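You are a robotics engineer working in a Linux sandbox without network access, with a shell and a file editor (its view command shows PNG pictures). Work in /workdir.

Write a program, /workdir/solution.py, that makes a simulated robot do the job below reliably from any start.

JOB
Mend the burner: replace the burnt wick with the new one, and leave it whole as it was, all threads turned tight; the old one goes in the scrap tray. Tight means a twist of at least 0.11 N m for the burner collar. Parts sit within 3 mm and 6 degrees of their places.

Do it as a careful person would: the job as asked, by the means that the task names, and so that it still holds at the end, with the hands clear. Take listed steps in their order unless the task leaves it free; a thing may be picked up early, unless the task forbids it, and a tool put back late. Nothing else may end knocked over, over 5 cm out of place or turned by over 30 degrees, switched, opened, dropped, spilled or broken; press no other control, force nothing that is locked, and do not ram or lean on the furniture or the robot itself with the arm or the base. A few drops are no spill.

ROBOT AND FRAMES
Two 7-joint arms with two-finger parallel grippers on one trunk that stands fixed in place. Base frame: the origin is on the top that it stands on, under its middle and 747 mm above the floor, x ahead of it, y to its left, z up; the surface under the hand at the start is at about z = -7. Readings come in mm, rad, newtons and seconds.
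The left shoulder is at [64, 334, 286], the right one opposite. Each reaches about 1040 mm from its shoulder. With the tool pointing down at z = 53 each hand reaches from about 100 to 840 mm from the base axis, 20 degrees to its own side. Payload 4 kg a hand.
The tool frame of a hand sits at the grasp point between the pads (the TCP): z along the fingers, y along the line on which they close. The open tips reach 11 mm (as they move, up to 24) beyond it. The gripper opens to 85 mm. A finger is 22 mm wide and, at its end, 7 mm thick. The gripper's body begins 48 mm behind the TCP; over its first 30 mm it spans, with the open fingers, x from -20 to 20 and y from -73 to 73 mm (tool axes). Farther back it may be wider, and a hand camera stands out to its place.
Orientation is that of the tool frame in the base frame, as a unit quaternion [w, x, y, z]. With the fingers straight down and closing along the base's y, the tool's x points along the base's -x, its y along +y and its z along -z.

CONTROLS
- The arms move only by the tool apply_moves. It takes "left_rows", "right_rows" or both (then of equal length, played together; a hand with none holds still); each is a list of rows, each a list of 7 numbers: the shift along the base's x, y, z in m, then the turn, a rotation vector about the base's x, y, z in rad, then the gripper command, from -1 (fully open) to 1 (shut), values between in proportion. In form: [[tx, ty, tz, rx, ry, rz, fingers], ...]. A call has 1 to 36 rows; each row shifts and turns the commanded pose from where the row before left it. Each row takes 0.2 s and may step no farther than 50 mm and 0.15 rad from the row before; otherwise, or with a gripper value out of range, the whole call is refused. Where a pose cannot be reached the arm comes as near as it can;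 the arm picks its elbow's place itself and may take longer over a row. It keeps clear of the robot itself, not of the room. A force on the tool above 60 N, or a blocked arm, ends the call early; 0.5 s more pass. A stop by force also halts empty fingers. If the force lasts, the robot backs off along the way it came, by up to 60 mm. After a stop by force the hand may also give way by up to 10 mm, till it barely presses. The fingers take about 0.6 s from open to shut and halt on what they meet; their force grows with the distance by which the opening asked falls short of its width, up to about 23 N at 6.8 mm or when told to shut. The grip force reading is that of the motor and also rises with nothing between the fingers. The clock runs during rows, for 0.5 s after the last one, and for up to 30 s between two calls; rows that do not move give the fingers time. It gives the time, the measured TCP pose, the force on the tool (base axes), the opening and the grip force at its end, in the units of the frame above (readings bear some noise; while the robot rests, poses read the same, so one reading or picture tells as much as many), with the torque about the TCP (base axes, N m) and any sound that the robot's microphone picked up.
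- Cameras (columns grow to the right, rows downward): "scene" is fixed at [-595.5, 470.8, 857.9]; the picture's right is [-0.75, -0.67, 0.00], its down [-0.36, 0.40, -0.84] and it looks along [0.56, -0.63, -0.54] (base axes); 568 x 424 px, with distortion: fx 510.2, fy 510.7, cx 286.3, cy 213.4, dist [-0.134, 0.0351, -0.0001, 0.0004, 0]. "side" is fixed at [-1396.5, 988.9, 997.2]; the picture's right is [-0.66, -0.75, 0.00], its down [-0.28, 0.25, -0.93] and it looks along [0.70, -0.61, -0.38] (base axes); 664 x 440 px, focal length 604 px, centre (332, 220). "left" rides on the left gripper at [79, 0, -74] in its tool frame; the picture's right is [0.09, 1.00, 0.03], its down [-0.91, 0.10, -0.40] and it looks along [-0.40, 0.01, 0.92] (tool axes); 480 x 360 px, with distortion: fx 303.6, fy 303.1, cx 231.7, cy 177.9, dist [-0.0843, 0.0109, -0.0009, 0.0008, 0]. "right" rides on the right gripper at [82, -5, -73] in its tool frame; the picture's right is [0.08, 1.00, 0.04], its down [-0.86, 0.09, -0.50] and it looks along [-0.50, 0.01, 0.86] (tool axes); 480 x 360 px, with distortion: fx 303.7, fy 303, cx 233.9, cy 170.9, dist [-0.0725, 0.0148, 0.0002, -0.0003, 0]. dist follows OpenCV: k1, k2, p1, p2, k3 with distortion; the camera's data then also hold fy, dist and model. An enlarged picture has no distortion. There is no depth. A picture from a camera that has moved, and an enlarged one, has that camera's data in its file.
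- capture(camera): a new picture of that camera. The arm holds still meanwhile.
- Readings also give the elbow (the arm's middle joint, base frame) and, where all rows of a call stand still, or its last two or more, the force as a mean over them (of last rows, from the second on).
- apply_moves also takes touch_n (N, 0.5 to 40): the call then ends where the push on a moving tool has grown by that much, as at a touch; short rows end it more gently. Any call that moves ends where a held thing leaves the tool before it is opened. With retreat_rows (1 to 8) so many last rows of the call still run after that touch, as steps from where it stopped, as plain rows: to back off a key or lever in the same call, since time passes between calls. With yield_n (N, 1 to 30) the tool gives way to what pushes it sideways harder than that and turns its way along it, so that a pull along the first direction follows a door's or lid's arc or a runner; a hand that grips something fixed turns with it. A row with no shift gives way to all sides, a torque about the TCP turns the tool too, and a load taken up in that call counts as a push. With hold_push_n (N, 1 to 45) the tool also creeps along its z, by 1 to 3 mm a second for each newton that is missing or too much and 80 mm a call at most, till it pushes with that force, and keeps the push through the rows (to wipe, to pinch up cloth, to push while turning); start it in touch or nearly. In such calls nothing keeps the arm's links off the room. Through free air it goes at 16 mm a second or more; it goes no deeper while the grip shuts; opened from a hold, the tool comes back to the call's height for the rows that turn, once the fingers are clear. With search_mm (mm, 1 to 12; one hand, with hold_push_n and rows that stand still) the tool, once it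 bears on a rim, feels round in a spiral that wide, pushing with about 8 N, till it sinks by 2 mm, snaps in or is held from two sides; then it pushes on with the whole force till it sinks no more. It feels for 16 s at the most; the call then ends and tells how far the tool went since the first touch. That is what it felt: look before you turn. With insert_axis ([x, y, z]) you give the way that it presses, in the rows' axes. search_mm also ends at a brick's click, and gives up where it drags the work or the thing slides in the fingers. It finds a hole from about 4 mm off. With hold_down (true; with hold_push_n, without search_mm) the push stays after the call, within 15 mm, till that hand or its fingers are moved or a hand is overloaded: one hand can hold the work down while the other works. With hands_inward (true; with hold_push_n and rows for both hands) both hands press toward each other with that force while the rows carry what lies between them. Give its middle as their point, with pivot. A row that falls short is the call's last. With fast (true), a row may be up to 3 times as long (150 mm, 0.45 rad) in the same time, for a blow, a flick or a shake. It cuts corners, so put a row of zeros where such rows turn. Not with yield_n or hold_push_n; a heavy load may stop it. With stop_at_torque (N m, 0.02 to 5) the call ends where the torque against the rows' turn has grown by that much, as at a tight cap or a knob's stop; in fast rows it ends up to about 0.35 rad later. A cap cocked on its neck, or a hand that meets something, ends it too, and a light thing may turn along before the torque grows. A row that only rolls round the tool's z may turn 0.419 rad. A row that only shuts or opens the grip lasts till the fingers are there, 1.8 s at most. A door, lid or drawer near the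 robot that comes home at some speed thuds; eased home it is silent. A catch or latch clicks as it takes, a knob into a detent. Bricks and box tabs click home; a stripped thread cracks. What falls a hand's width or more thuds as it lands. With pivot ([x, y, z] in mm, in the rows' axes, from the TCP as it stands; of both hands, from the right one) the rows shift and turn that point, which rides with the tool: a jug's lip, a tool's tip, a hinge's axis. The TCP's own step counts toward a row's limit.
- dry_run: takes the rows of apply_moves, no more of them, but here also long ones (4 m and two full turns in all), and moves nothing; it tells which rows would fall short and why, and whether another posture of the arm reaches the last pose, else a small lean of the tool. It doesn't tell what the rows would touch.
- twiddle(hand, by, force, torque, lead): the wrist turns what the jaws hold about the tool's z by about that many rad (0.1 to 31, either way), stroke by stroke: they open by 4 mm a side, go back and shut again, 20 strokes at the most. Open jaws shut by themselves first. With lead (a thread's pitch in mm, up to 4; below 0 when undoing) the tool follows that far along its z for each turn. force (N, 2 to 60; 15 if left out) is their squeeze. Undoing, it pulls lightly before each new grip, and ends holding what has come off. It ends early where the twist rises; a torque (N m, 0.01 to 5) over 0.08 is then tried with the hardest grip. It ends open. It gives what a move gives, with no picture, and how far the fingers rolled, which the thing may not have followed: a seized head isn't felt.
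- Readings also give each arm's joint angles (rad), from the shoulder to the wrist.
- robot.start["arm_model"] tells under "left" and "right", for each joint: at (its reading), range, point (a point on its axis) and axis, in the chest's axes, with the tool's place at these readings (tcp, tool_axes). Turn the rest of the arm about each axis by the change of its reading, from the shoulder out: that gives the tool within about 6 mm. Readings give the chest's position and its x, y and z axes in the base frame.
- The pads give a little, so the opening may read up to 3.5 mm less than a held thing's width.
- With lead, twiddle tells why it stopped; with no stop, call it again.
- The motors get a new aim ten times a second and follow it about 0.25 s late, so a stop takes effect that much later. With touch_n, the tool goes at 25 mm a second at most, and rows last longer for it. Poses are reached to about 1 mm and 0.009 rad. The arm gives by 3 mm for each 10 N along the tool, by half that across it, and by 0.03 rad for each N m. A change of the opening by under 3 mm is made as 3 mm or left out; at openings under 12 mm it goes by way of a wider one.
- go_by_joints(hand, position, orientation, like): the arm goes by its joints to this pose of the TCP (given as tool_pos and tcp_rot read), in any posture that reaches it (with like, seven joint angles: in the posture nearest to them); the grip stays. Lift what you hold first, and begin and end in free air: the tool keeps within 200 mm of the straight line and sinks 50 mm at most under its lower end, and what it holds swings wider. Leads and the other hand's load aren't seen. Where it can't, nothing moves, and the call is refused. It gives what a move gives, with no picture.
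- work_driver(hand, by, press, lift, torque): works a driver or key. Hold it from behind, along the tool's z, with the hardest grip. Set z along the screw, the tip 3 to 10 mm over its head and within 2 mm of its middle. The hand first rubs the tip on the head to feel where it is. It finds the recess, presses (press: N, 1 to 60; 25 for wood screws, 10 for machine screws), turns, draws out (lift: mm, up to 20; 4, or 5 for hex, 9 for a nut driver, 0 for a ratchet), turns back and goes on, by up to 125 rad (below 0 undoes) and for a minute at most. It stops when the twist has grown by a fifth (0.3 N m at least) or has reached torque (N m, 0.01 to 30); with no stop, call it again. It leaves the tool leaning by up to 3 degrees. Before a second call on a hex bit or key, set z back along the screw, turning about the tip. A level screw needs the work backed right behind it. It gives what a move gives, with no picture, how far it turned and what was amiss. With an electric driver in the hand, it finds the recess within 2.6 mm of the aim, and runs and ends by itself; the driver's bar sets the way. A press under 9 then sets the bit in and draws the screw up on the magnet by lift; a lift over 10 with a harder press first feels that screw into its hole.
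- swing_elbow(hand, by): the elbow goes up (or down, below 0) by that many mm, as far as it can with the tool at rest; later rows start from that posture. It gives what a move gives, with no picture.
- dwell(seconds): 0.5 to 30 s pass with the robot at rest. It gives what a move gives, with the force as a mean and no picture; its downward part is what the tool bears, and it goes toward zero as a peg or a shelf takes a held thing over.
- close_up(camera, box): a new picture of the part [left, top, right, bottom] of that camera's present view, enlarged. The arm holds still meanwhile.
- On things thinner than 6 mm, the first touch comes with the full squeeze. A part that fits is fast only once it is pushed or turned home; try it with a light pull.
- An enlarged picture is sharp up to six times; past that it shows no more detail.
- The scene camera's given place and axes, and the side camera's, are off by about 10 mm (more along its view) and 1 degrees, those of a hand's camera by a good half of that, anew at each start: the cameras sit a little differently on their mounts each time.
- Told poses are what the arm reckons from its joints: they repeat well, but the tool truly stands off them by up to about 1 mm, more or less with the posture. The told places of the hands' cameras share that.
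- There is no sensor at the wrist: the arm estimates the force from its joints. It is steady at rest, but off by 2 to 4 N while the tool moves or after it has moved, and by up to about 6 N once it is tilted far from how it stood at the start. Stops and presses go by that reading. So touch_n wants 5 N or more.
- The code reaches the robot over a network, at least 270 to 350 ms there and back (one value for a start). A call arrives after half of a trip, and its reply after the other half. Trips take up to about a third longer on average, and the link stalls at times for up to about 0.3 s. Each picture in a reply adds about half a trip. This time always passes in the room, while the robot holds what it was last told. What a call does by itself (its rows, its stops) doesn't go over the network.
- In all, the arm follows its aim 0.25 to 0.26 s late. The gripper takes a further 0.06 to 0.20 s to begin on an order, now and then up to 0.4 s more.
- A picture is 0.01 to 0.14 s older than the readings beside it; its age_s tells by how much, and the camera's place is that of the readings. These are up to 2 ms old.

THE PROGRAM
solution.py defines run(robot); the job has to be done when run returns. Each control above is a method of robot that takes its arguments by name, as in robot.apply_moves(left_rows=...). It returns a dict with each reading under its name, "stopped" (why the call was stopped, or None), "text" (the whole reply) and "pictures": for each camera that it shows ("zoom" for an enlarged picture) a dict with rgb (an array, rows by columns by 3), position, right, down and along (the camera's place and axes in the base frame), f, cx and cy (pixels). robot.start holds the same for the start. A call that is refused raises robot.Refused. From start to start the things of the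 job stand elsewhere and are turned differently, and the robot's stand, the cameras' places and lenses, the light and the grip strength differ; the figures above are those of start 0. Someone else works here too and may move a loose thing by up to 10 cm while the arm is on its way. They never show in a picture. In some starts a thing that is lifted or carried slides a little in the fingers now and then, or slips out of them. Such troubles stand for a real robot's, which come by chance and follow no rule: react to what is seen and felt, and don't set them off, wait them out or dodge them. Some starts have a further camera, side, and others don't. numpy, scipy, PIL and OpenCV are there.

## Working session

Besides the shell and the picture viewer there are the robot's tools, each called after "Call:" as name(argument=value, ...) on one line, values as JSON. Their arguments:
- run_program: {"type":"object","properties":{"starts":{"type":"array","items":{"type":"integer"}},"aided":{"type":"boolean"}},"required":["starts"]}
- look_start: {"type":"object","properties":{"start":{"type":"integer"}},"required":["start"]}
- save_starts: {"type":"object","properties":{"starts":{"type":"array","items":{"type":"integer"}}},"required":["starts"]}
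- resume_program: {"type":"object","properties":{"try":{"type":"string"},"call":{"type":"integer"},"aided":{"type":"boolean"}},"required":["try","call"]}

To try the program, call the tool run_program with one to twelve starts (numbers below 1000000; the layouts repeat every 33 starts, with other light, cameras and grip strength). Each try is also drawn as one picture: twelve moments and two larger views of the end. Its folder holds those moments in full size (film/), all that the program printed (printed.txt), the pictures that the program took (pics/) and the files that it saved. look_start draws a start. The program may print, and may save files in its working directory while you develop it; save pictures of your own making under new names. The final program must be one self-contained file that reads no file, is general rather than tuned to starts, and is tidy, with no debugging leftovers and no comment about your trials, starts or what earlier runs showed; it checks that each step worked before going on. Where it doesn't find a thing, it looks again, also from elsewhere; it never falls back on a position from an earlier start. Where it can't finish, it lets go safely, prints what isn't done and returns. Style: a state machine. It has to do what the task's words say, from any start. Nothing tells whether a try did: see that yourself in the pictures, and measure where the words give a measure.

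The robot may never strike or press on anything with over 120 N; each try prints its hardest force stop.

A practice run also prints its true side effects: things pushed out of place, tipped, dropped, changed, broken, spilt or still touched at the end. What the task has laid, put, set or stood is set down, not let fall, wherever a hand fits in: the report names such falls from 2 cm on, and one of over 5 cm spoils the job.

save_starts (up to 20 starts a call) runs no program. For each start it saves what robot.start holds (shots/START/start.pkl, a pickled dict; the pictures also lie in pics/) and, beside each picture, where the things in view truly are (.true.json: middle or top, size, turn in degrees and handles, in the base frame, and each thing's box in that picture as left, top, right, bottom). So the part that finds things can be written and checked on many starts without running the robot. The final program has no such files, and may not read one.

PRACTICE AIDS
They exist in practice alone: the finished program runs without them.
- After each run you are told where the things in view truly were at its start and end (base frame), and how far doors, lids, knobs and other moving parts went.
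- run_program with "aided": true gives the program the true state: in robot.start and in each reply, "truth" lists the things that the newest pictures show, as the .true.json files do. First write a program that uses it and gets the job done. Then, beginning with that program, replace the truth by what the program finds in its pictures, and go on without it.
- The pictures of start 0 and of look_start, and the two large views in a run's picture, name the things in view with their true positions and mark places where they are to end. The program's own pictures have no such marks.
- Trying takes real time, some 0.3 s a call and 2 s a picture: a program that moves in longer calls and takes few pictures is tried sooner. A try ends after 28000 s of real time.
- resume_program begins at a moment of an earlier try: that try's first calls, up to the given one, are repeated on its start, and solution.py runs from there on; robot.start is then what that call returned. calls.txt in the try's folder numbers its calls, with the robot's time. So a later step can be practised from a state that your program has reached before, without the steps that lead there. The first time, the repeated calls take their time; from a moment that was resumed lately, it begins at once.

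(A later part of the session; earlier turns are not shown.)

```bash
cd /workdir && cat dev/src/g_bench.py
```

```text
# ---------------------------------------------------------------- finding things on the bench

WHOLE = ("jar", "old wick", "collar", "guard", "cap")
STATIONS = [(290, y) for y in (100, -130, -360, -590)]
MORE_STATIONS = [(250, 330), (0, 150), (0, -150), (20, -560), (200, -800), (500, -750), (520, -450), (500, -150),
                 (500, 200), (150, -200), (250, -450), (150, 560), (-220, -200), (-220, 200)]


class Tray(collections.namedtuple("Tray", "middle azimuth length width")):
    def depth(self, points):
        """How far inside the rim the points lie."""
        local = np.abs((points - self.middle) @ rot_z(self.azimuth))
        return np.minimum(self.length / 2 - local[..., 0], self.width / 2 - local[..., 1])


def trays_in(view, height):
    """The red rectangles of a tray's size in the view, taking their rim to be at this height."""
    mask = cv2.morphologyEx(np.uint8(view.tint("red", 1) > 0.5), cv2.MORPH_OPEN, np.ones((2, 2)))
    for contour in cv2.findContours(mask, cv2.RETR_EXTERNAL, cv2.CHAIN_APPROX_SIMPLE)[0]:
        rim = np.float32(view.at_height(contour[:, 0], height)[:, :2])
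        middle, sides, angle = cv2.minAreaRect(rim)
        short, long = sorted(sides)
        area = cv2.contourArea(cv2.convexHull(rim))
        if 85 < short < 145 and 110 < long < 200 and area > 0.85 * short * long:
            yield Tray(np.r_[middle, height], np.radians(angle + 90 * (sides[0] < sides[1])), long, short)


def bare_places(view, centre, top):
    """Places round the centre where the view shows bare table. The area top is known to lie on the table."""
    line = np.arange(-300, 301, 4.0)
    grid = centre + np.stack(np.meshgrid(line, line, [0.0]), -1)[:, :, 0]
    seen = view.sees(grid)
    known = seen & (top.depth(grid) > 0)
    colour = np.log(cv2.GaussianBlur(view.rgb + np.float32(5), (0, 0), 1.5))
    edges = view.sample(norm(np.hypot(*np.gradient(colour, axis=(0, 1)))), grid)
    odd = view.sample(colour, grid) - np.median(view.sample(colour, grid[known]), axis=0)
    bare = seen & (edges < 0.022 + np.median(edges[known])) & (norm(odd - 0.85 * odd.mean(2, keepdims=True)) < 0.16)
    patches, _ = ndimage.label(ndimage.distance_transform_edt(np.pad(bare, 1))[1:-1, 1:-1] > 9)
    return grid[(patches > 0) & np.isin(patches, patches[known])]


class Bench:
    """What is known of the things on the table, and the ways to find them.

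    The burner, with whatever parts are on it, is the thing named "jar". A part off it goes by its own name.
    """

    def __init__(self, robot):
        self.room = Room()
        self.arms = [Arm(robot, name, self.room) for name in ("left", "right")]
        self.top = Area(np.array([[*foot, 55] for foot in [np.zeros(3)] + [arm.chain.foot for arm in self.arms]]))
        self.scale = 1.0
        self.things = {}
        self.tray = None
        self.bare = np.zeros((0, 3))

    @property
    def arm(self):
        """The arm at work; the other one stands parked."""
        return self.arms[0]

    @property
    def burner(self):
        return self.things["jar"]

    def use(self, arm):
        if arm is not self.arm:
            self.arm.park()
            self.arms.reverse()

    def note(self, solid):
        name, points = solid.parts[0], self.room.points
        self.things[name], self.room.solids[name] = solid, solid.spheres()
        self.room.set_points(points[room_between(dots(points), solid.spheres()) > (16 if self.arm.calibrated else 40)])

    def forget(self, name):
        self.things.pop(name, None)
        self.room.solids.pop(name, None)

    def resting(self, parts, point, azimuth=0.0, lying=False):
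        """The parts as they stand or lie on the table or in the tray, with their middle over the point."""
        tilt = lying * (np.pi / 2 - 0.134 * (TUBES[parts[0]] is WICK))
        solid = Solid(parts, point, self.scale, rot_z(azimuth) @ rot_y(-tilt))
        floor = self.room.table + (3 if self.tray and self.tray.depth(point) > 0 else 0)
        return solid.moved(np.r_[(point - solid.middle)[:2], floor - solid.lowest])

    def ways_to_rest(self, parts, point):
        count = {"jar": 0, "cap": 24, "guard": 15, "collar": 15}.get(parts[0], 36)
        lying = [self.resting(parts, point, 2 * np.pi * k / count, lying=True) for k in range(count)]
        return lying + [self.resting(parts, point)] * (TUBES[parts[0]] is not WICK)

    # ---- looking from above

    def scan(self, point, distances, azimuths=AZIMUTHS[::2]):
        """Take three pictures side by side from above the point, and learn from them what stands there."""
        options = list(itertools.product(distances, azimuths, (0, 0.2, -0.2, 0.45, -0.45)))
        costs = [abs(distance - distances[0]) / 60 + 6 * abs(lean) for distance, _, lean in options]
        for arm in self.arms:
            poses = [(d / 15, *arm.viewing(point, d, azimuth, arm.plumb + lean)) for d, azimuth, lean in options]
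            routes = [[(pos + step * way, tool) for way in (LEVEL[0], 0, LEVEL[1])] for step, pos, tool in poses]
            choice = arm.choose(routes, costs, arm.shape())
            if choice or len(arm.load):
                break
        if not choice:
            raise OutOfReach("there is no way to look at [%.0f, %.0f]" % tuple(point[:2]))
        route, distance, views = routes[choice[0]], options[choice[0]][0], []
        self.use(arm)
        arm.travel(choice[1], route[0])
        for pose in route:
            arm.move(*pose)
            views.append(arm.look())
        self.take_in(views[1], stereo_points(views[1], views[::2]), point, distance)
        return views[1]

    def take_in(self, view, points, centre, distance):
        room, exact = self.room, self.arm.calibrated
        points = points[(points[:, 2] > -40) & (points[:, 2] < 340)]
        points = points[np.unique(np.round(points / 5), axis=0, return_index=True)[1]]
        room.indoors.widen(dots(points - 30 * unit(points - centre)))
        points = points[points[:, 2] > room.table + (8 + 0.02 * distance if exact else 40)]
        points = points[room_between(dots(points), np.vstack([MAST, *room.solids.values()])) > (16 if exact else 25)]
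        outdated = (norm(room.points - centre) < 0.4 * distance) & view.sees(room.points) & exact
        room.set_points(np.vstack([room.points[~outdated], points]))
        seen = view.sees(room.cells + UP * distance / 3) | (apart(room.cells, centre) < 0.25 * distance)
        room.unseen[seen] = np.minimum(room.unseen[seen], 0 if exact else 45)

    # ---- telling a thing in a picture

    def sight(self, view, shapes, radius, keep=5):
        """The best placings of the shapes in the view, each with a rating from 0 to 1."""
        others = [thing for name, thing in self.things.items()
                  if name != shapes[0].parts[0] and apart(thing.middle, shapes[0].middle) < radius + 120]
        found = []
        for shape in search(view, shapes, radius, keep):
            free = freedom(10 * LEVEL, [] if shape.upright else [0.2 * UP], 0 if self.arm.calibrated else 0.06)
            solid, support = fit(shape, [view], free, others=others, in_view=0.8)
            if all(apart(solid.middle, other.middle) > 15 or solid.lowest > self.room.table + 8 for other in others):
                found.append((support * (1 - (0.5 if radius > 50 else 0.25) * (1 - tinted(view, solid, others))), solid))
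        return sorted(found, key=lambda entry: -entry[0])

    def examine(self, guess, radius):
        """Look closely, from where the hand is, for a thing within the radius of a guess. Gives it and the view."""
        if guess.upright:
            shapes = [guess]
        else:
            shapes = [guess.moved(0, rot_z(end + turn)) for end in (0, np.pi) for turn in np.linspace(-0.2, 0.2, 5)]
        if not self.arm.calibrated:
            shapes = [shape.moved(0, growth=size / shape.scale) for size in np.arange(0.8, 1.2, 0.04) for shape in shapes]
        view = self.arm.look_closely(guess, 3 + radius / 2)
        rating, solid = (self.sight(view, shapes, radius) + [(0, None)])[0]
        trace("examine", view, solid or guess, rating)
        return solid if rating > 0.36 else None, view

    def spot(self, view, parts, centre, radius):
        """Search a wide view for a thing; what looks like it is then examined. True if it was found."""
        for rating, guess in self.sight(view, self.ways_to_rest(parts, centre), radius)[:3]:
            solid = rating > 0.18 and self.examine(guess, 25)[0]
            if solid:
                lying = not solid.upright
                self.note(self.resting(parts, solid.middle, lying * azimuth_of(-solid.axis), lying))
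                return True
        return False

    def follow(self, name, radius=10):
        """Make sure, from where the hand is, that a thing is still about where it was, and note just where."""
        solid, view = self.examine(self.things[name], radius)
        if solid is None:
            raise Setback("the %s is not where it was" % name)
        self.note(solid)
        return view

    def on_burner(self, name, view):
        """The part as it sits or hangs on the burner in this view, or None if it is not there."""
        rest, seated = [self.burner.without(name)], self.burner.made_of(name)
        leans = [np.eye(3)] + [rot(lean * heading(a)) for lean in (0.12, 0.26, 0.42) for a in AZIMUTHS[::3]]
        shapes = [seated.moved(height * UP, lean) for height in (0, 4, 9, 16, 24, 34) for lean in leans]
        free = freedom(2 * np.eye(3), 0.04 * LEVEL)
        solid, support = fit(seated, [view], free, (1.2, 0.8, 0.6), rest)
        for shape in [seated.moved(3 * UP)] + search(view, shapes, 12, 6, others=rest):
            rival = fit(shape, [view], free, others=rest)
            if rival[1] > support + 0.08:
                solid, support = rival
        trace("on", view, solid, support, solid.middle - seated.middle, angle_between(solid.axis, UP), seated)
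        return solid if support > 0.5 else None

    # ---- searching

    def views_round(self, centre):
        """Views from above, first of this place and then of ever farther ones."""
        stations = sorted((np.r_[station, 0] for station in STATIONS + MORE_STATIONS), key=lambda s: apart(s, centre))
        places = [(centre, 330), (centre, 480)] + [(centre + 130 * heading(a), 400) for a in AZIMUTHS[::6]]
        for place, distance in places + [(station, 500) for station in stations]:
            place = np.r_[place[:2], self.room.table]
            try:
                yield place, self.scan(place, (distance, distance + 70, distance + 140, distance - 50))
            except OutOfReach:
                continue

    def locate(self, name, *other_makes):
        """Find a thing again, wherever it has got to. It may by now be made of other parts."""
        old = self.things[name]
        for place, view in self.views_round(old.middle):
            if any(self.spot(view, parts, place, norm(view.pos - place)) for parts in (old.parts, *other_makes)):
                if apart(self.things[name].middle, place) > 60:
                    next(self.views_round(self.things[name].middle))
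                    self.follow(name, 25)
                return
        raise Setback("the %s is nowhere to be seen" % name)

    def locate_tray(self):
        for place, view in self.views_round(self.tray.middle):
            for self.tray in trays_in(view, self.room.table + 25):
                if apart(self.tray.middle, place) > 60:
                    next(self.views_round(self.tray.middle))
                return
        raise Setback("the scrap tray is nowhere to be seen")

    def survey(self):
        """Look the bench over till the burner, the new wick and the tray are known."""
        for station in STATIONS + MORE_STATIONS:
            missing = [parts for parts in (WHOLE, ("new wick",)) if parts[0] not in self.things]
            if station not in STATIONS and not missing and self.tray:
                break
            place = np.r_[station, self.room.table]
            try:
                view = self.scan(place, (600, 540, 480), AZIMUTHS[6::12] if station in STATIONS else AZIMUTHS[::2])
            except OutOfReach:
                continue
            for parts in missing:
                self.spot(view, parts, place, 650)
            self.tray = self.tray or next(trays_in(view, self.room.table + 25), None)
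        else:
            raise Setback("the burner, the new wick and the tray were not all found")
        self.top.widen(np.array([[*self.burner.origin, 40], [*self.things["new wick"].middle, 20], [*self.tray.middle, 55]]))

    def calibrate(self):
        """Learn how this arm's camera sits, and the burner's true place and size, from views all round it."""
        arm, views, solids = self.arm, [], []
        first = not self.arms[1].calibrated
        towards = azimuth_of(self.burner.origin - arm.chain.foot)
        options = list(itertools.product(AZIMUTHS, (0, 50, 110), (0, 0.4, -0.4, 0.8, -0.8)))
        for height, aside, pitch, wish in [(190, 0, 0, -2.1), (190, 0, 0, 0), (190, 0, 0, 2.1), (95, 0, 0, 2.1),
                                           (95, 0, 0, 0), (95, 0, 0, -2.1), (140, 70, 0, -1), (140, -70, 0, -1),
                                           (140, 0, 0.4, 1)]:
            routes, costs = [], []
            for azimuth, farther, lean in options:
                tool = tool_down(azimuth, pitch + lean)
                routes.append([(self.burner.at(55) + tool @ [0, aside, -height - farther], tool)])
                costs.append(3 * abs(wrap(azimuth - towards - wish)) + farther / 25 + 6 * abs(lean))
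            arm.begin(routes, costs)
            solid, view = self.examine(self.burner, 42)
            if solid:
                views.append(view)
                solids.append(solid)
                if first:
                    self.note(self.resting(WHOLE, np.mean([s.middle for s in solids], axis=0)))
            elif not views:
                break
        if len(views) < 7:
            raise Setback("the burner was not seen well enough to measure it")
        mount, burner, error = calibrate(views, solids, self.burner, 20 if first else 1.5)
        trace("calibrate", mount, burner, error)
        if error > 0.7:
            raise Setback("the views of the burner disagree")
        arm.mount, arm.calibrated = mount, True
        if first:
            self.room.table, self.scale = burner.origin[2], burner.scale
            self.note(burner)

    def look_for_room(self):
        view = self.scan(self.burner.origin, (480, 420, 540))
        self.bare = bare_places(view, self.burner.origin, self.top)

    def free_spots(self, arms, radius):
        """Bare places near the burner that these arms reach, with room for a part. The best come first, with costs."""
        places = self.bare
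        taken = [MAST, *(solid for name, solid in self.room.solids.items() if name != self.arm.name)]
        taken += [beads(thing.at(0), thing.at(170), 15, 8) for name, thing in self.things.items()
                  if not thing.upright and name != "old wick"]
        taken = np.vstack(taken)
        room = room_between(dots(places) * [1, 1, 0, 1], taken[taken[:, 2] < 330] * [1, 1, 0, 1])
        for lowest, more in ((0, 15), (80, -30)):
            points = self.room.points[self.room.points[:, 2] > lowest]
            room = np.minimum(room, cKDTree(points[:, :2]).query(places[:, :2])[0] + more)
        costs = np.abs(apart(places, self.burner.origin) - 100) / 60 + 6 * ramp(room - radius, 40, 5)
        costs += 1.5 * ramp(self.top.depth(places), 20, -130)
        for arm in arms:
            costs += 6 * ramp(np.abs(apart(places, arm.chain.foot) - 470), 170, 240)
        spots = []
        for k in np.argsort(costs):
            if len(spots) == 10 or costs[k] > 6:
                break
            if all(apart(places[k], place) > 25 for place, _ in spots):
                spots.append((places[k], costs[k]))
        return spots
```

```bash
cd /workdir && cat dev/src/f_solid.py dev/src/e_view.py
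```

```text
# ---------------------------------------------------------------- the burner's parts

# Each part is made of tubes (foot, top, radius, bore, chamfer), as they stand in a burner of nominal size.
WICK = {"rod": (11.8, 61.2, 3.5, 0, 0.8), "plug": (61.2, 70.0, 5.5, 0, 0.8), "flange": (70.0, 71.6, 11.3, 0, 0),
        "sleeve": (71.6, 90.7, 6.25, 0, 1.0), "tip": (90.7, 98.0, 3.5, 0, 1.0)}
TUBES = {
    "jar": {"body": (0.0, 54.0, 29.6, 0, 2.2), "step": (54.0, 59.6, 22.4, 0, 0), "neck": (59.6, 70.0, 12.0, 6.25, 0)},
    "old wick": WICK,
    "new wick": WICK,
    "collar": {"nut": (60.6, 75.0, 16.2, 6.75, 0)},
    "guard": {"wall": (54.0, 97.0, 24.45, 23.25, 0)},
    "cap": {"hood": (75.0, 103.2, 9.3, 0, 0), "knob": (103.2, 120.4, 6.65, 0, 2.0)},
}
TINTS = {"jar": {}, "old wick": {"rod": "dark", "tip": "dark"}, "new wick": {"rod": "light", "tip": "light"},
         "collar": {"nut": "brass"}, "guard": {"wall": "rust"}, "cap": {"hood": "brass", "knob": "dark"}}


class Solid:
    """Parts that share an axis, placed in the room. The origin is where the jar's foot is, or would be."""

    def __init__(self, parts, origin, scale=1.0, frame=np.eye(3)):
        self.parts, self.origin, self.scale, self.frame = tuple(parts), np.array(origin, float), scale, frame
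        self.tubes = {name: tube for part in parts for name, tube in TUBES[part].items()}
        self.foot = min(tube[0] for tube in self.tubes.values())
        self.top = max(tube[1] for tube in self.tubes.values())
        self.radius = scale * max(tube[2] for tube in self.tubes.values())
        self.axis = frame[:, 2]
        self.middle = self.at((self.foot + self.top) / 2)
        self.lowest = min(min(self.at(a)[2], self.at(b)[2]) - r * scale * norm(self.axis[:2])
                          for a, b, r, _, _ in self.tubes.values())
        self.upright = self.axis[2] > 0.7

    def at(self, height):
        return self.origin + self.axis * height * self.scale

    def place(self, local):
        return self.origin + self.scale * local @ self.frame.T

    def local(self, points):
        return (points - self.origin) @ self.frame / self.scale

    def made_of(self, *parts):
        return Solid(parts, self.origin, self.scale, self.frame)

    def without(self, name):
        return self.made_of(*(part for part in self.parts if part != name))

    def moved(self, shift, turn=np.eye(3), about=None, growth=1.0):
        about = self.middle if about is None else about
        return Solid(self.parts, about + shift + growth * turn @ (self.origin - about),
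                     self.scale * growth, turn @ self.frame)

    def changed(self, change):
        """The change is a shift, a turn and a growth, seven numbers in all."""
        return self.moved(change[:3], rot(change[3:6]), growth=1 + change[6])

    def spheres(self):
        return np.vstack([beads(self.at(min(a + r / 2, (a + b) / 2)), self.at(max(b - r / 2, (a + b) / 2)),
                                r * self.scale, int((b - a) / max(r, 8)) + 1) for a, b, r, _, _ in self.tubes.values()])

    def hides(self, points, eye):
        start = self.local(points)
        way = self.local(eye) - start
        way[:, 2] += 1e-9
        nearest = -(start * way)[:, :2].sum(1) / ((way[:, :2] ** 2).sum(1) + 1e-9)
        blocks = [(a + c, b - c, r, bore) for a, b, r, bore, c in self.tubes.values()]
        blocks += [(a, b, r - c, bore) for a, b, r, bore, c in self.tubes.values() if c]
        a, b, r, bore = np.array(blocks).T[..., None]
        ends = np.clip((np.array([a + 0.1, b - 0.1]) - start[:, 2]) / way[:, 2], 0, 1)
        enter, leave = ends.min(0), ends.max(0)
        spans = np.array([enter, leave, np.clip(nearest, enter, leave)])
        off_axis = np.hypot(start[:, 0] + spans * way[:, 0], start[:, 1] + spans * way[:, 1])
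        return ((leave > enter) & (off_axis[2] < r - 0.1) & (off_axis[:2].max(0) > bore + 0.1)).any(0)

    def outline(self, view, spacing):
        """Points (in the solid's frame) on the edges that face the view, and their normals in the picture."""
        eye = self.local(view.pos)
        points, tangents = [], []
        for a, b, r, bore, c in self.tubes.values():
            rings = [(r, a + c), (r, b - c)] + [(bore, a), (bore, b)] * (bore > 0) + [(r - c, b)] * (c > 0.8)
            for radius, z in rings:
                angle = np.linspace(0, 2 * np.pi, int(2 * np.pi * radius / spacing) + 1, endpoint=False) + z
                points.append(np.column_stack([radius * np.cos(angle), radius * np.sin(angle), z + 0 * angle]))
                tangents.append(np.column_stack([-np.sin(angle), np.cos(angle), 0 * angle]))
            if norm(eye[:2]) > r:
                count = int((b - a) / spacing * norm(unit(eye - UP * b)[:2]))
                for side in (-1, 1):
                    edge = r * heading(azimuth_of(eye) + side * np.arccos(r / norm(eye[:2])))
                    points.append(edge + np.linspace(a + c, b - c, count + 2)[1:-1, None] * UP)
                    tangents.append(np.tile(UP, (count, 1)))
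        points, tangents = np.vstack(points), np.vstack(tangents)
        seen = ~self.hides(self.place(points), view.pos)
        points, tangents = points[seen], tangents[seen]
        along = unit(view.project(self.place(points + 0.1 * tangents)) - view.project(self.place(points)))
        return points, along[:, ::-1] * [1, -1]

    def skin(self, view):
        """For each telling colour, points (in the solid's frame) that have it and face the view."""
        ring = np.array([heading(angle) for angle in np.arange(20) * np.pi / 10])
        patches = []
        for tube, tint in (pair for part in self.parts for pair in TINTS[part].items()):
            a, b, r, bore, _ = self.tubes[tube]
            levels = np.linspace(a, b, 9)[1:-1]
            faces = [(ring * r + UP * z, ring) for z in levels]
            if r - bore < 2:
                faces += [(ring * bore + UP * z, -ring) for z in levels]
            else:
                faces += [(ring * (r + bore) / 2 + UP * z, ring * 0 + UP * side) for z, side in ((a, -1), (b, 1))]
            local, outward = np.concatenate(faces, axis=1)
            facing = (outward * unit(self.local(view.pos) - local)).sum(1) * ~self.hides(self.place(local), view.pos)
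            if facing.max() > 0:
                patches.append((tint, local[facing > 0.7 * facing.max()]))
        if self.tubes == WICK and abs(self.axis[2]) < 0.5:
            patches.append(("plain", ring[:, [2, 1, 0]] * [0, 22, 58] + self.local(self.middle)))
        return patches


# ---------------------------------------------------------------- fitting parts to pictures

Matches = collections.namedtuple("Matches", "local normals pixels sure sought")


def freedom(shifts=(), turns=(), growth=0.0):
    """The changes that a fit may make, each about as large as it is expected to be."""
    rows = [[*v, 0, 0, 0, 0] for v in shifts] + [[0, 0, 0, *v, 0] for v in turns]
    return np.array(rows + [[0] * 6 + [growth]] * (growth > 0), float)


def match_edges(view, solid, reach, others=()):
    """For points on the solid's outline, the picture's likeliest edge within so many mm."""
    per_mm = view.f / norm(solid.middle - view.pos)
    span = max(reach * per_mm, 1.6)
    local, normals = solid.outline(view, max(0.7, 2 / per_mm))
    seen = view.sees(solid.place(local), others)
    local, normals = local[seen], normals[seen]
    if not seen.any():
        return Matches(local, normals, normals, np.zeros(0), len(seen))
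    pixels = view.project(solid.place(local))
    offsets = np.linspace(-1.25 * span, 1.25 * span, 21)
    places = (pixels[:, None] + normals[:, None] * offsets[:, None]).astype(np.float32)
    gx, gy, noise = view.slopes(span / 5)
    gx, gy = (cv2.remap(g, places, None, cv2.INTER_CUBIC) for g in (gx, gy))
    nx, ny = normals.T[:, :, None, None]
    edge = np.sqrt(np.maximum(((gx * nx + gy * ny) ** 2 - 2 * (gx * ny - gy * nx) ** 2).sum(2), 0))
    before, here, after = edge[:, :-2], edge[:, 1:-1], edge[:, 2:]
    sure = np.where((here > before) & (here >= after), here ** 2 / (here ** 2 + noise ** 2), 0)
    best = np.arange(len(local)), (sure * here ** 0.3 * np.exp(-(offsets[1:-1] / span) ** 2)).argmax(1)
    part = 0.5 * (after - before)[best] / np.maximum((2 * here - before - after)[best], 1e-9)
    found = offsets[1:-1][best[1]] + np.clip(part, -0.5, 0.5) * span / 8
    return Matches(local, normals / span, pixels + normals * found[:, None], sure[best], len(seen))


def misses(view, solid, matches):
    """How far the matched edges lie from the outline, as a share of the reach."""
    return ((view.project(solid.place(matches.local)) - matches.pixels) * matches.normals).sum(1)


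def settle(errors, x, weights, rounds=3):
    """Robust least squares; each unknown is expected to lie within about 1 of zero."""
    for _ in range(rounds):
        now = errors(x)
        slopes = np.array([(errors(x + 1e-3 * way) - now) / 1e-3 for way in np.eye(len(x))])
        trust = weights / (1 + (now / 0.45) ** 2) ** 2
        x = x - np.linalg.solve((slopes * trust) @ slopes.T + np.eye(len(x)), (slopes * trust) @ now + x)
    return x


def fit(solid, views, free, reaches=(3, 2, 1.2, 0.8, 0.6), others=(), in_view=0.3):
    """Bring the solid onto its edges in the views, and give the share of its outline that they bear out.

    That share counts for less if less of the outline is in view than expected.
    """
    x = np.zeros(len(free))
    for reach in reaches:
        matches = [match_edges(view, solid.changed(x @ free), reach, others) for view in views]
        sure = np.concatenate([m.sure for m in matches])
        if len(sure) < 10:
            return solid, 0.0

        def errors(trial):
            moved = solid.changed(trial @ free)
            return np.concatenate([misses(view, moved, m) for view, m in zip(views, matches)])

        x = settle(errors, x, 2 * sure)
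    count = max(len(sure), in_view * sum(m.sought for m in matches))
    return solid.changed(x @ free), sure @ np.exp(-(errors(x) / 0.7) ** 2) / count


def tinted(view, solid, others=()):
    """How well the view shows the solid's colours where they belong, from 0 to 1."""
    per_mm, marks = view.f / norm(solid.middle - view.pos), []
    for tint, local in solid.skin(view):
        points = solid.place(local)
        points = points[view.sees(points, others)]
        if len(points):
            marks.append(view.sample(view.tint(tint, per_mm), points).mean())
    return (np.mean(marks) + min(marks)) / 2 if marks else 0.5


def search(view, shapes, radius, keep, plane=LEVEL, others=()):
    """Slide the shapes along the plane, within the radius, and give the placings that suit the view best."""
    centre, wide = shapes[0].middle, radius > 50
    distance = norm(centre - view.pos)
    per_mm = view.f / distance
    step = max(1.6 / per_mm, min(radius / 15, 2.5))
    field, random = view.directions(0.6 * step * per_mm), np.random.default_rng(0)
    line = np.arange(-(radius // step), radius // step + 1) * step
    shifts = np.stack(np.meshgrid(line, line), -1).reshape(-1, 2) @ plane
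    shifts = shifts[(norm(shifts) <= radius) & view.holds(centre + shifts, -25 * per_mm)]
    tiles = np.round(shifts[:, :2] / (0.36 * distance)) @ [1, 1000]
    found = []
    for tile, shape in itertools.product(np.unique(tiles), shapes):
        tried = shifts[tiles == tile]
        there = shape.moved(tried.mean(0))
        local, normals = there.outline(view, step)
        order = random.permutation(np.flatnonzero(view.sees(there.place(local), others) | wide))
        if len(order) < 8:
            continue
        edges, wanted = shape.place(local[order]), (normals[order] @ [1, -1j]) ** 2
        skin = [(tint, shape.place(random.permutation(patch))) for tint, patch in there.skin(view)] if wide else []
        for count, share in ((2, 0.05), (8, 0.03), (40, 0)):
            score = (view.sample(field, edges[:4 * count] + tried[:, None]) * wanted[:4 * count]).real.mean(1)
            for tint, patch in skin:
                image = view.tint(tint, per_mm)
                score += (0.8 if tint == "plain" else 0.6 / len(skin)) * view.sample(image, patch[:count] + tried[:, None]).mean(1)
            best = np.argsort(-score)[:int(share * (len(tried) + 1000)) + 12]
            score, tried = score[best], tried[best]
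        found += zip(score, itertools.repeat(shape), tried)
    chosen = []
    for _, shape, shift in sorted(found, key=lambda entry: -entry[0]):
        rivals = [c for c in chosen if wide or shape.scale == c.scale and shape.axis @ c.axis > 0.7]
        if all(norm(shape.middle + shift - c.middle) > (40 if wide else 3) for c in rivals):
            chosen.append(shape.moved(shift))
            if len(chosen) == keep:
                break
    return chosen


def calibrate(views, solids, burner, doubt):
    """How the camera truly sits, and where the burner stands, from its outlines as fitted in single views.

    Also gives how many mm the outlines are then still off.
    """
    matches = [match_edges(view, solid, 0.7) for view, solid in zip(views, solids)]
    sure = [m.sure * np.exp(-(misses(view, solid, m) / 0.5) ** 2) for view, solid, m in zip(views, solids, matches)]
    weights = np.concatenate([12 * s / s.sum() for s in sure])
    free, spread = freedom(doubt * np.eye(3), growth=doubt / 200), np.array([4, 4, 12, 0.008, 0.008, 0.008])

    def errors(x):
        moved = burner.changed(x[:4] @ free)
        for view in views:
            view.correct(x[4:] * spread)
        return np.concatenate([misses(view, moved, m) for view, m in zip(views, matches)])

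    x = settle(lambda trial: errors(trial) / 100, np.zeros(10), weights * 100 ** 2, rounds=4)
    return x[4:] * spread, burner.changed(x[:4] @ free), 0.7 * np.sqrt(np.average(errors(x) ** 2, weights=weights))


# ---------------------------------------------------------------- pictures

def backdrop(image, width):
    """The median of a logarithmic picture over windows of this width."""
    small = cv2.resize(image, None, fx=min(15 / width, 1), fy=min(15 / width, 1), interpolation=cv2.INTER_AREA)
    return cv2.resize(cv2.medianBlur(np.uint8(45 * small + 0.5), 15) / np.float32(45), image.shape[::-1])


class View:
    """An undistorted picture of a hand's camera."""

    def __init__(self, picture, arm):
        self.f, self.centre = picture["f"], np.array([picture["cx"], picture["cy"]])
        self.rgb = np.ascontiguousarray(picture["rgb"], np.uint8)
        self.size = np.array(self.rgb.shape[1::-1])
        if picture.get("dist") is not None:
            lens = self.matrix() * [[1, 1, 1], [1, picture["fy"] / self.f, 1], [1, 1, 1]]
            maps = cv2.initUndistortRectifyMap(lens, np.array(picture["dist"], float), None, self.matrix(),
                                               tuple(self.size.tolist()), cv2.CV_32FC1)
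            self.rgb = cv2.remap(self.rgb, *maps, cv2.INTER_CUBIC, borderMode=cv2.BORDER_REPLICATE)
        self.told_pos = np.array(picture["position"], float)
        self.told_axes = rot(rotvec(np.column_stack([picture["right"], picture["down"], picture["along"]])))
        self.tcp, self.tool, self.gap = arm.pos, arm.tool, arm.gap
        self.known = {}
        self.correct(arm.mount)

    def correct(self, mount):
        """Allow for how the camera truly sits: a shift and a turn in its own axes."""
        self.pos = self.told_pos + self.told_axes @ mount[:3]
        self.axes = self.told_axes @ rot(mount[3:])

    def matrix(self):
        return np.array([[self.f, 0, self.centre[0]], [0, self.f, self.centre[1]], [0, 0, 1.0]])

    def project(self, points):
        local = (points - self.pos) @ self.axes
        return self.f * local[..., :2] / np.maximum(local[..., 2:], 1.0) + self.centre

    def rays(self, pixels):
        flat = (pixels - self.centre) / self.f
        return flat @ self.axes[:, :2].T + self.axes[:, 2]

    def at_height(self, pixels, z):
        rays = self.rays(pixels)
        return self.pos + rays * ((z - self.pos[2]) / np.minimum(rays[..., 2], -0.05))[..., None]

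    def covered(self, spheres):
        """The pixels that the spheres hide."""
        mask = np.zeros(self.rgb.shape[:2], np.uint8)
        local = (spheres[:, :3] - self.pos) @ self.axes
        for pixel, place, radius in zip(self.project(spheres[:, :3]), local, spheres[:, 3]):
            if place[2] > 1.3 * radius and place[2] > 0.5 * norm(place):
                size = self.f * radius * norm(place) / place[2] ** 2
                cv2.circle(mask, tuple(np.round(pixel).astype(int).tolist()), int(size), 1, -1)
        return mask > 0

    def holds(self, points, border=3):
        pixels = self.project(points)
        return ((pixels >= border) & (pixels < self.size - 1 - border)).all(-1)

    def behind_hand(self, points, margin=1.5):
        """Which points the fingers and the gripper's body hide."""
        out, tip = self.gap / 2, tip_reach(self.gap)
        boxes = np.array([[[-11, out, tip - 40], [11, out + 7, tip]], [[-11, out, tip - 58], [11, out + 14, tip - 6]],
                          [[-18, out + 4, -70], [18, out + 30, tip - 42]], [[-20, -1, -110], [20, 66, -52]]])
        boxes = np.concatenate([boxes, np.sort(boxes * [1, -1, 1], axis=1)]) + [[-margin], [margin]]
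        eye = (self.pos - self.tcp) @ self.tool
        way = (points - self.pos) @ self.tool + 1e-9
        ends = (boxes - eye) / way[..., None, None, :]
        enter, leave = ends.min(-2).max(-1), ends.max(-2).min(-1)
        return ((enter < leave) & (enter < 1) & (leave > 0)).any(-1)

    def sees(self, points, solids=()):
        seen = self.holds(points) & ~self.behind_hand(points)
        for solid in solids:
            seen &= ~solid.hides(points, self.pos)
        return seen

    def fingers(self):
        """The pixels that the hand may hide."""
        coarse = np.stack(np.meshgrid(*(np.arange(2, n, 4) for n in self.size)), -1)
        mask = self.behind_hand(self.pos + 500 * self.rays(coarse), margin=4).astype(np.uint8)
        return cv2.resize(mask, tuple(self.size.tolist()), interpolation=cv2.INTER_NEAREST) > 0

    def sample(self, image, points):
        pixels = np.clip(self.project(points) + 0.5, 0, self.size - 1).astype(int)
        return image[pixels[..., 1], pixels[..., 0]]

    def tint(self, name, per_mm):
        """How much each pixel has of a colour, from 0 to 1. Light and dark are meant against what lies close by."""
        key = name, round(2 * np.log2(per_mm))
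            r, g, b = np.log(cv2.GaussianBlur(self.rgb.astype(np.float32), (0, 0), 0.6) + 5).transpose(2, 0, 1)
            if name == "rust":
                image = ramp(r - g, 0.3, 0.5) * ramp(g - b, 0.08, 0.25)
            elif name == "red":
                image = ramp(r - g - 0.8 * np.maximum(g - b, 0), 0.25, 0.45)
            elif name == "brass":
                image = ramp(g - b, 0.35, 0.6) * ramp(r - g, 0.7, 0.5)
            elif name == "light":
                image = ramp(b - backdrop(b, 45 * per_mm), 0.08, 0.35) * ramp(np.abs(r - b), 0.6, 0.4)
            elif name == "dark":
                image = ramp(backdrop(r, 45 * per_mm) - r, 0.1, 0.4)
            else:
                image = ramp(cv2.GaussianBlur(np.abs(b - backdrop(b, 45 * per_mm)), (0, 0), 3 * per_mm), 0.16, 0.04)
            image[[0, -1]] = image[:, [0, -1]] = 0
            self.known[key] = image

    def slopes(self, blur):
        """The slopes of brightness and two colour differences, and how steep a real edge is at least."""
        level = max(0, round(2 * np.log2(max(blur, 0.1) / 0.8)))
        if level not in self.known:
            tone = np.sqrt(self.rgb + np.float32(12)) @ np.float32([[.33, .9, .3], [.34, -.9, .3], [.33, 0, -.6]])
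            gy, gx = np.gradient(cv2.GaussianBlur(tone, (0, 0), 0.8 * 2 ** (level / 2)), axis=(0, 1))
            grain = np.sqrt(np.percentile((gx ** 2 + gy ** 2)[::3, ::3].sum(2), 30))
            self.known[level] = gx, gy, 2.5 * grain + 0.01 / 2 ** (level / 2)
        return self.known[level]

    def directions(self, blur):
        """For each pixel a complex number: its angle is twice the edge normal's, its size near 1 on a clear edge."""
        gx, gy, noise = self.slopes(blur / 2)
        both = np.dstack([(gx ** 2 - gy ** 2).sum(2), 2 * (gx * gy).sum(2)])
        both /= (gx ** 2 + gy ** 2).sum(2, keepdims=True) + 2 * noise ** 2
        field = cv2.GaussianBlur(both, (0, 0), blur) @ np.complex64([1, 1j])
        field[[0, -1]] = field[:, [0, -1]] = field[self.fingers()] = 0
        return field


def stereo_points(view, others):
    """Points on the edges in a view, matched in views from beside it by sweeping level planes."""
    def detail(rgb):
        grey = np.sqrt(rgb.astype(np.float32).mean(2) + 8)
        return cv2.GaussianBlur(grey, (0, 0), 0.8) - cv2.GaussianBlur(grey, (0, 0), 2.5)

    def window(image):
        return cv2.blur(image, (7, 7))

    mine, theirs = detail(view.rgb), [detail(other.rgb) for other in others]
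    energy = window(mine * mine)
    baseline = max(norm(other.pos - view.pos) for other in others)
    inverse = np.arange(1e-6, 1 / max(view.pos[2] - 350, 130), 0.7 / (view.f * baseline))
    to_ray = view.axes @ np.linalg.inv(view.matrix())
    match = np.zeros((len(inverse), *mine.shape), np.float32)
    for k, w in enumerate(inverse):
        for other, image in zip(others, theirs):
            homography = other.matrix() @ other.axes.T @ (np.eye(3) - w * np.outer(view.pos - other.pos, UP)) @ to_ray
            warped = cv2.warpPerspective(image, homography, mine.shape[::-1],
                                         flags=cv2.INTER_LINEAR | cv2.WARP_INVERSE_MAP)
            match[k] += window(mine * warped) / (energy + window(warped * warped) + 2e-4)
    slope = np.hypot(*np.gradient(mine))
    rows, cols = np.nonzero((match.max(0) > 0.85) & (slope > np.maximum(0.02, window(slope))) & ~view.fingers())
    scores = match[:, rows, cols]
    best = np.clip(scores.argmax(0), 1, len(inverse) - 2)
    before, peak, after = (scores[best + k, np.arange(len(best))] for k in (-1, 0, 1))
    rival = np.where(np.abs(np.arange(len(inverse))[:, None] - best) > 4, scores, 0).max(0)
    level = best + np.clip(0.5 * (after - before) / np.maximum(2 * peak - before - after, 1e-6), -0.5, 0.5)
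    found = np.column_stack([cols, rows, level])[peak - rival > 0.15]
    found = found[cKDTree(found).query_ball_point(found, 6, return_length=True) >= 14]
    return view.at_height(found[:, :2], view.pos[2] - 1 / np.interp(found[:, 2], np.arange(len(inverse)), inverse))
```

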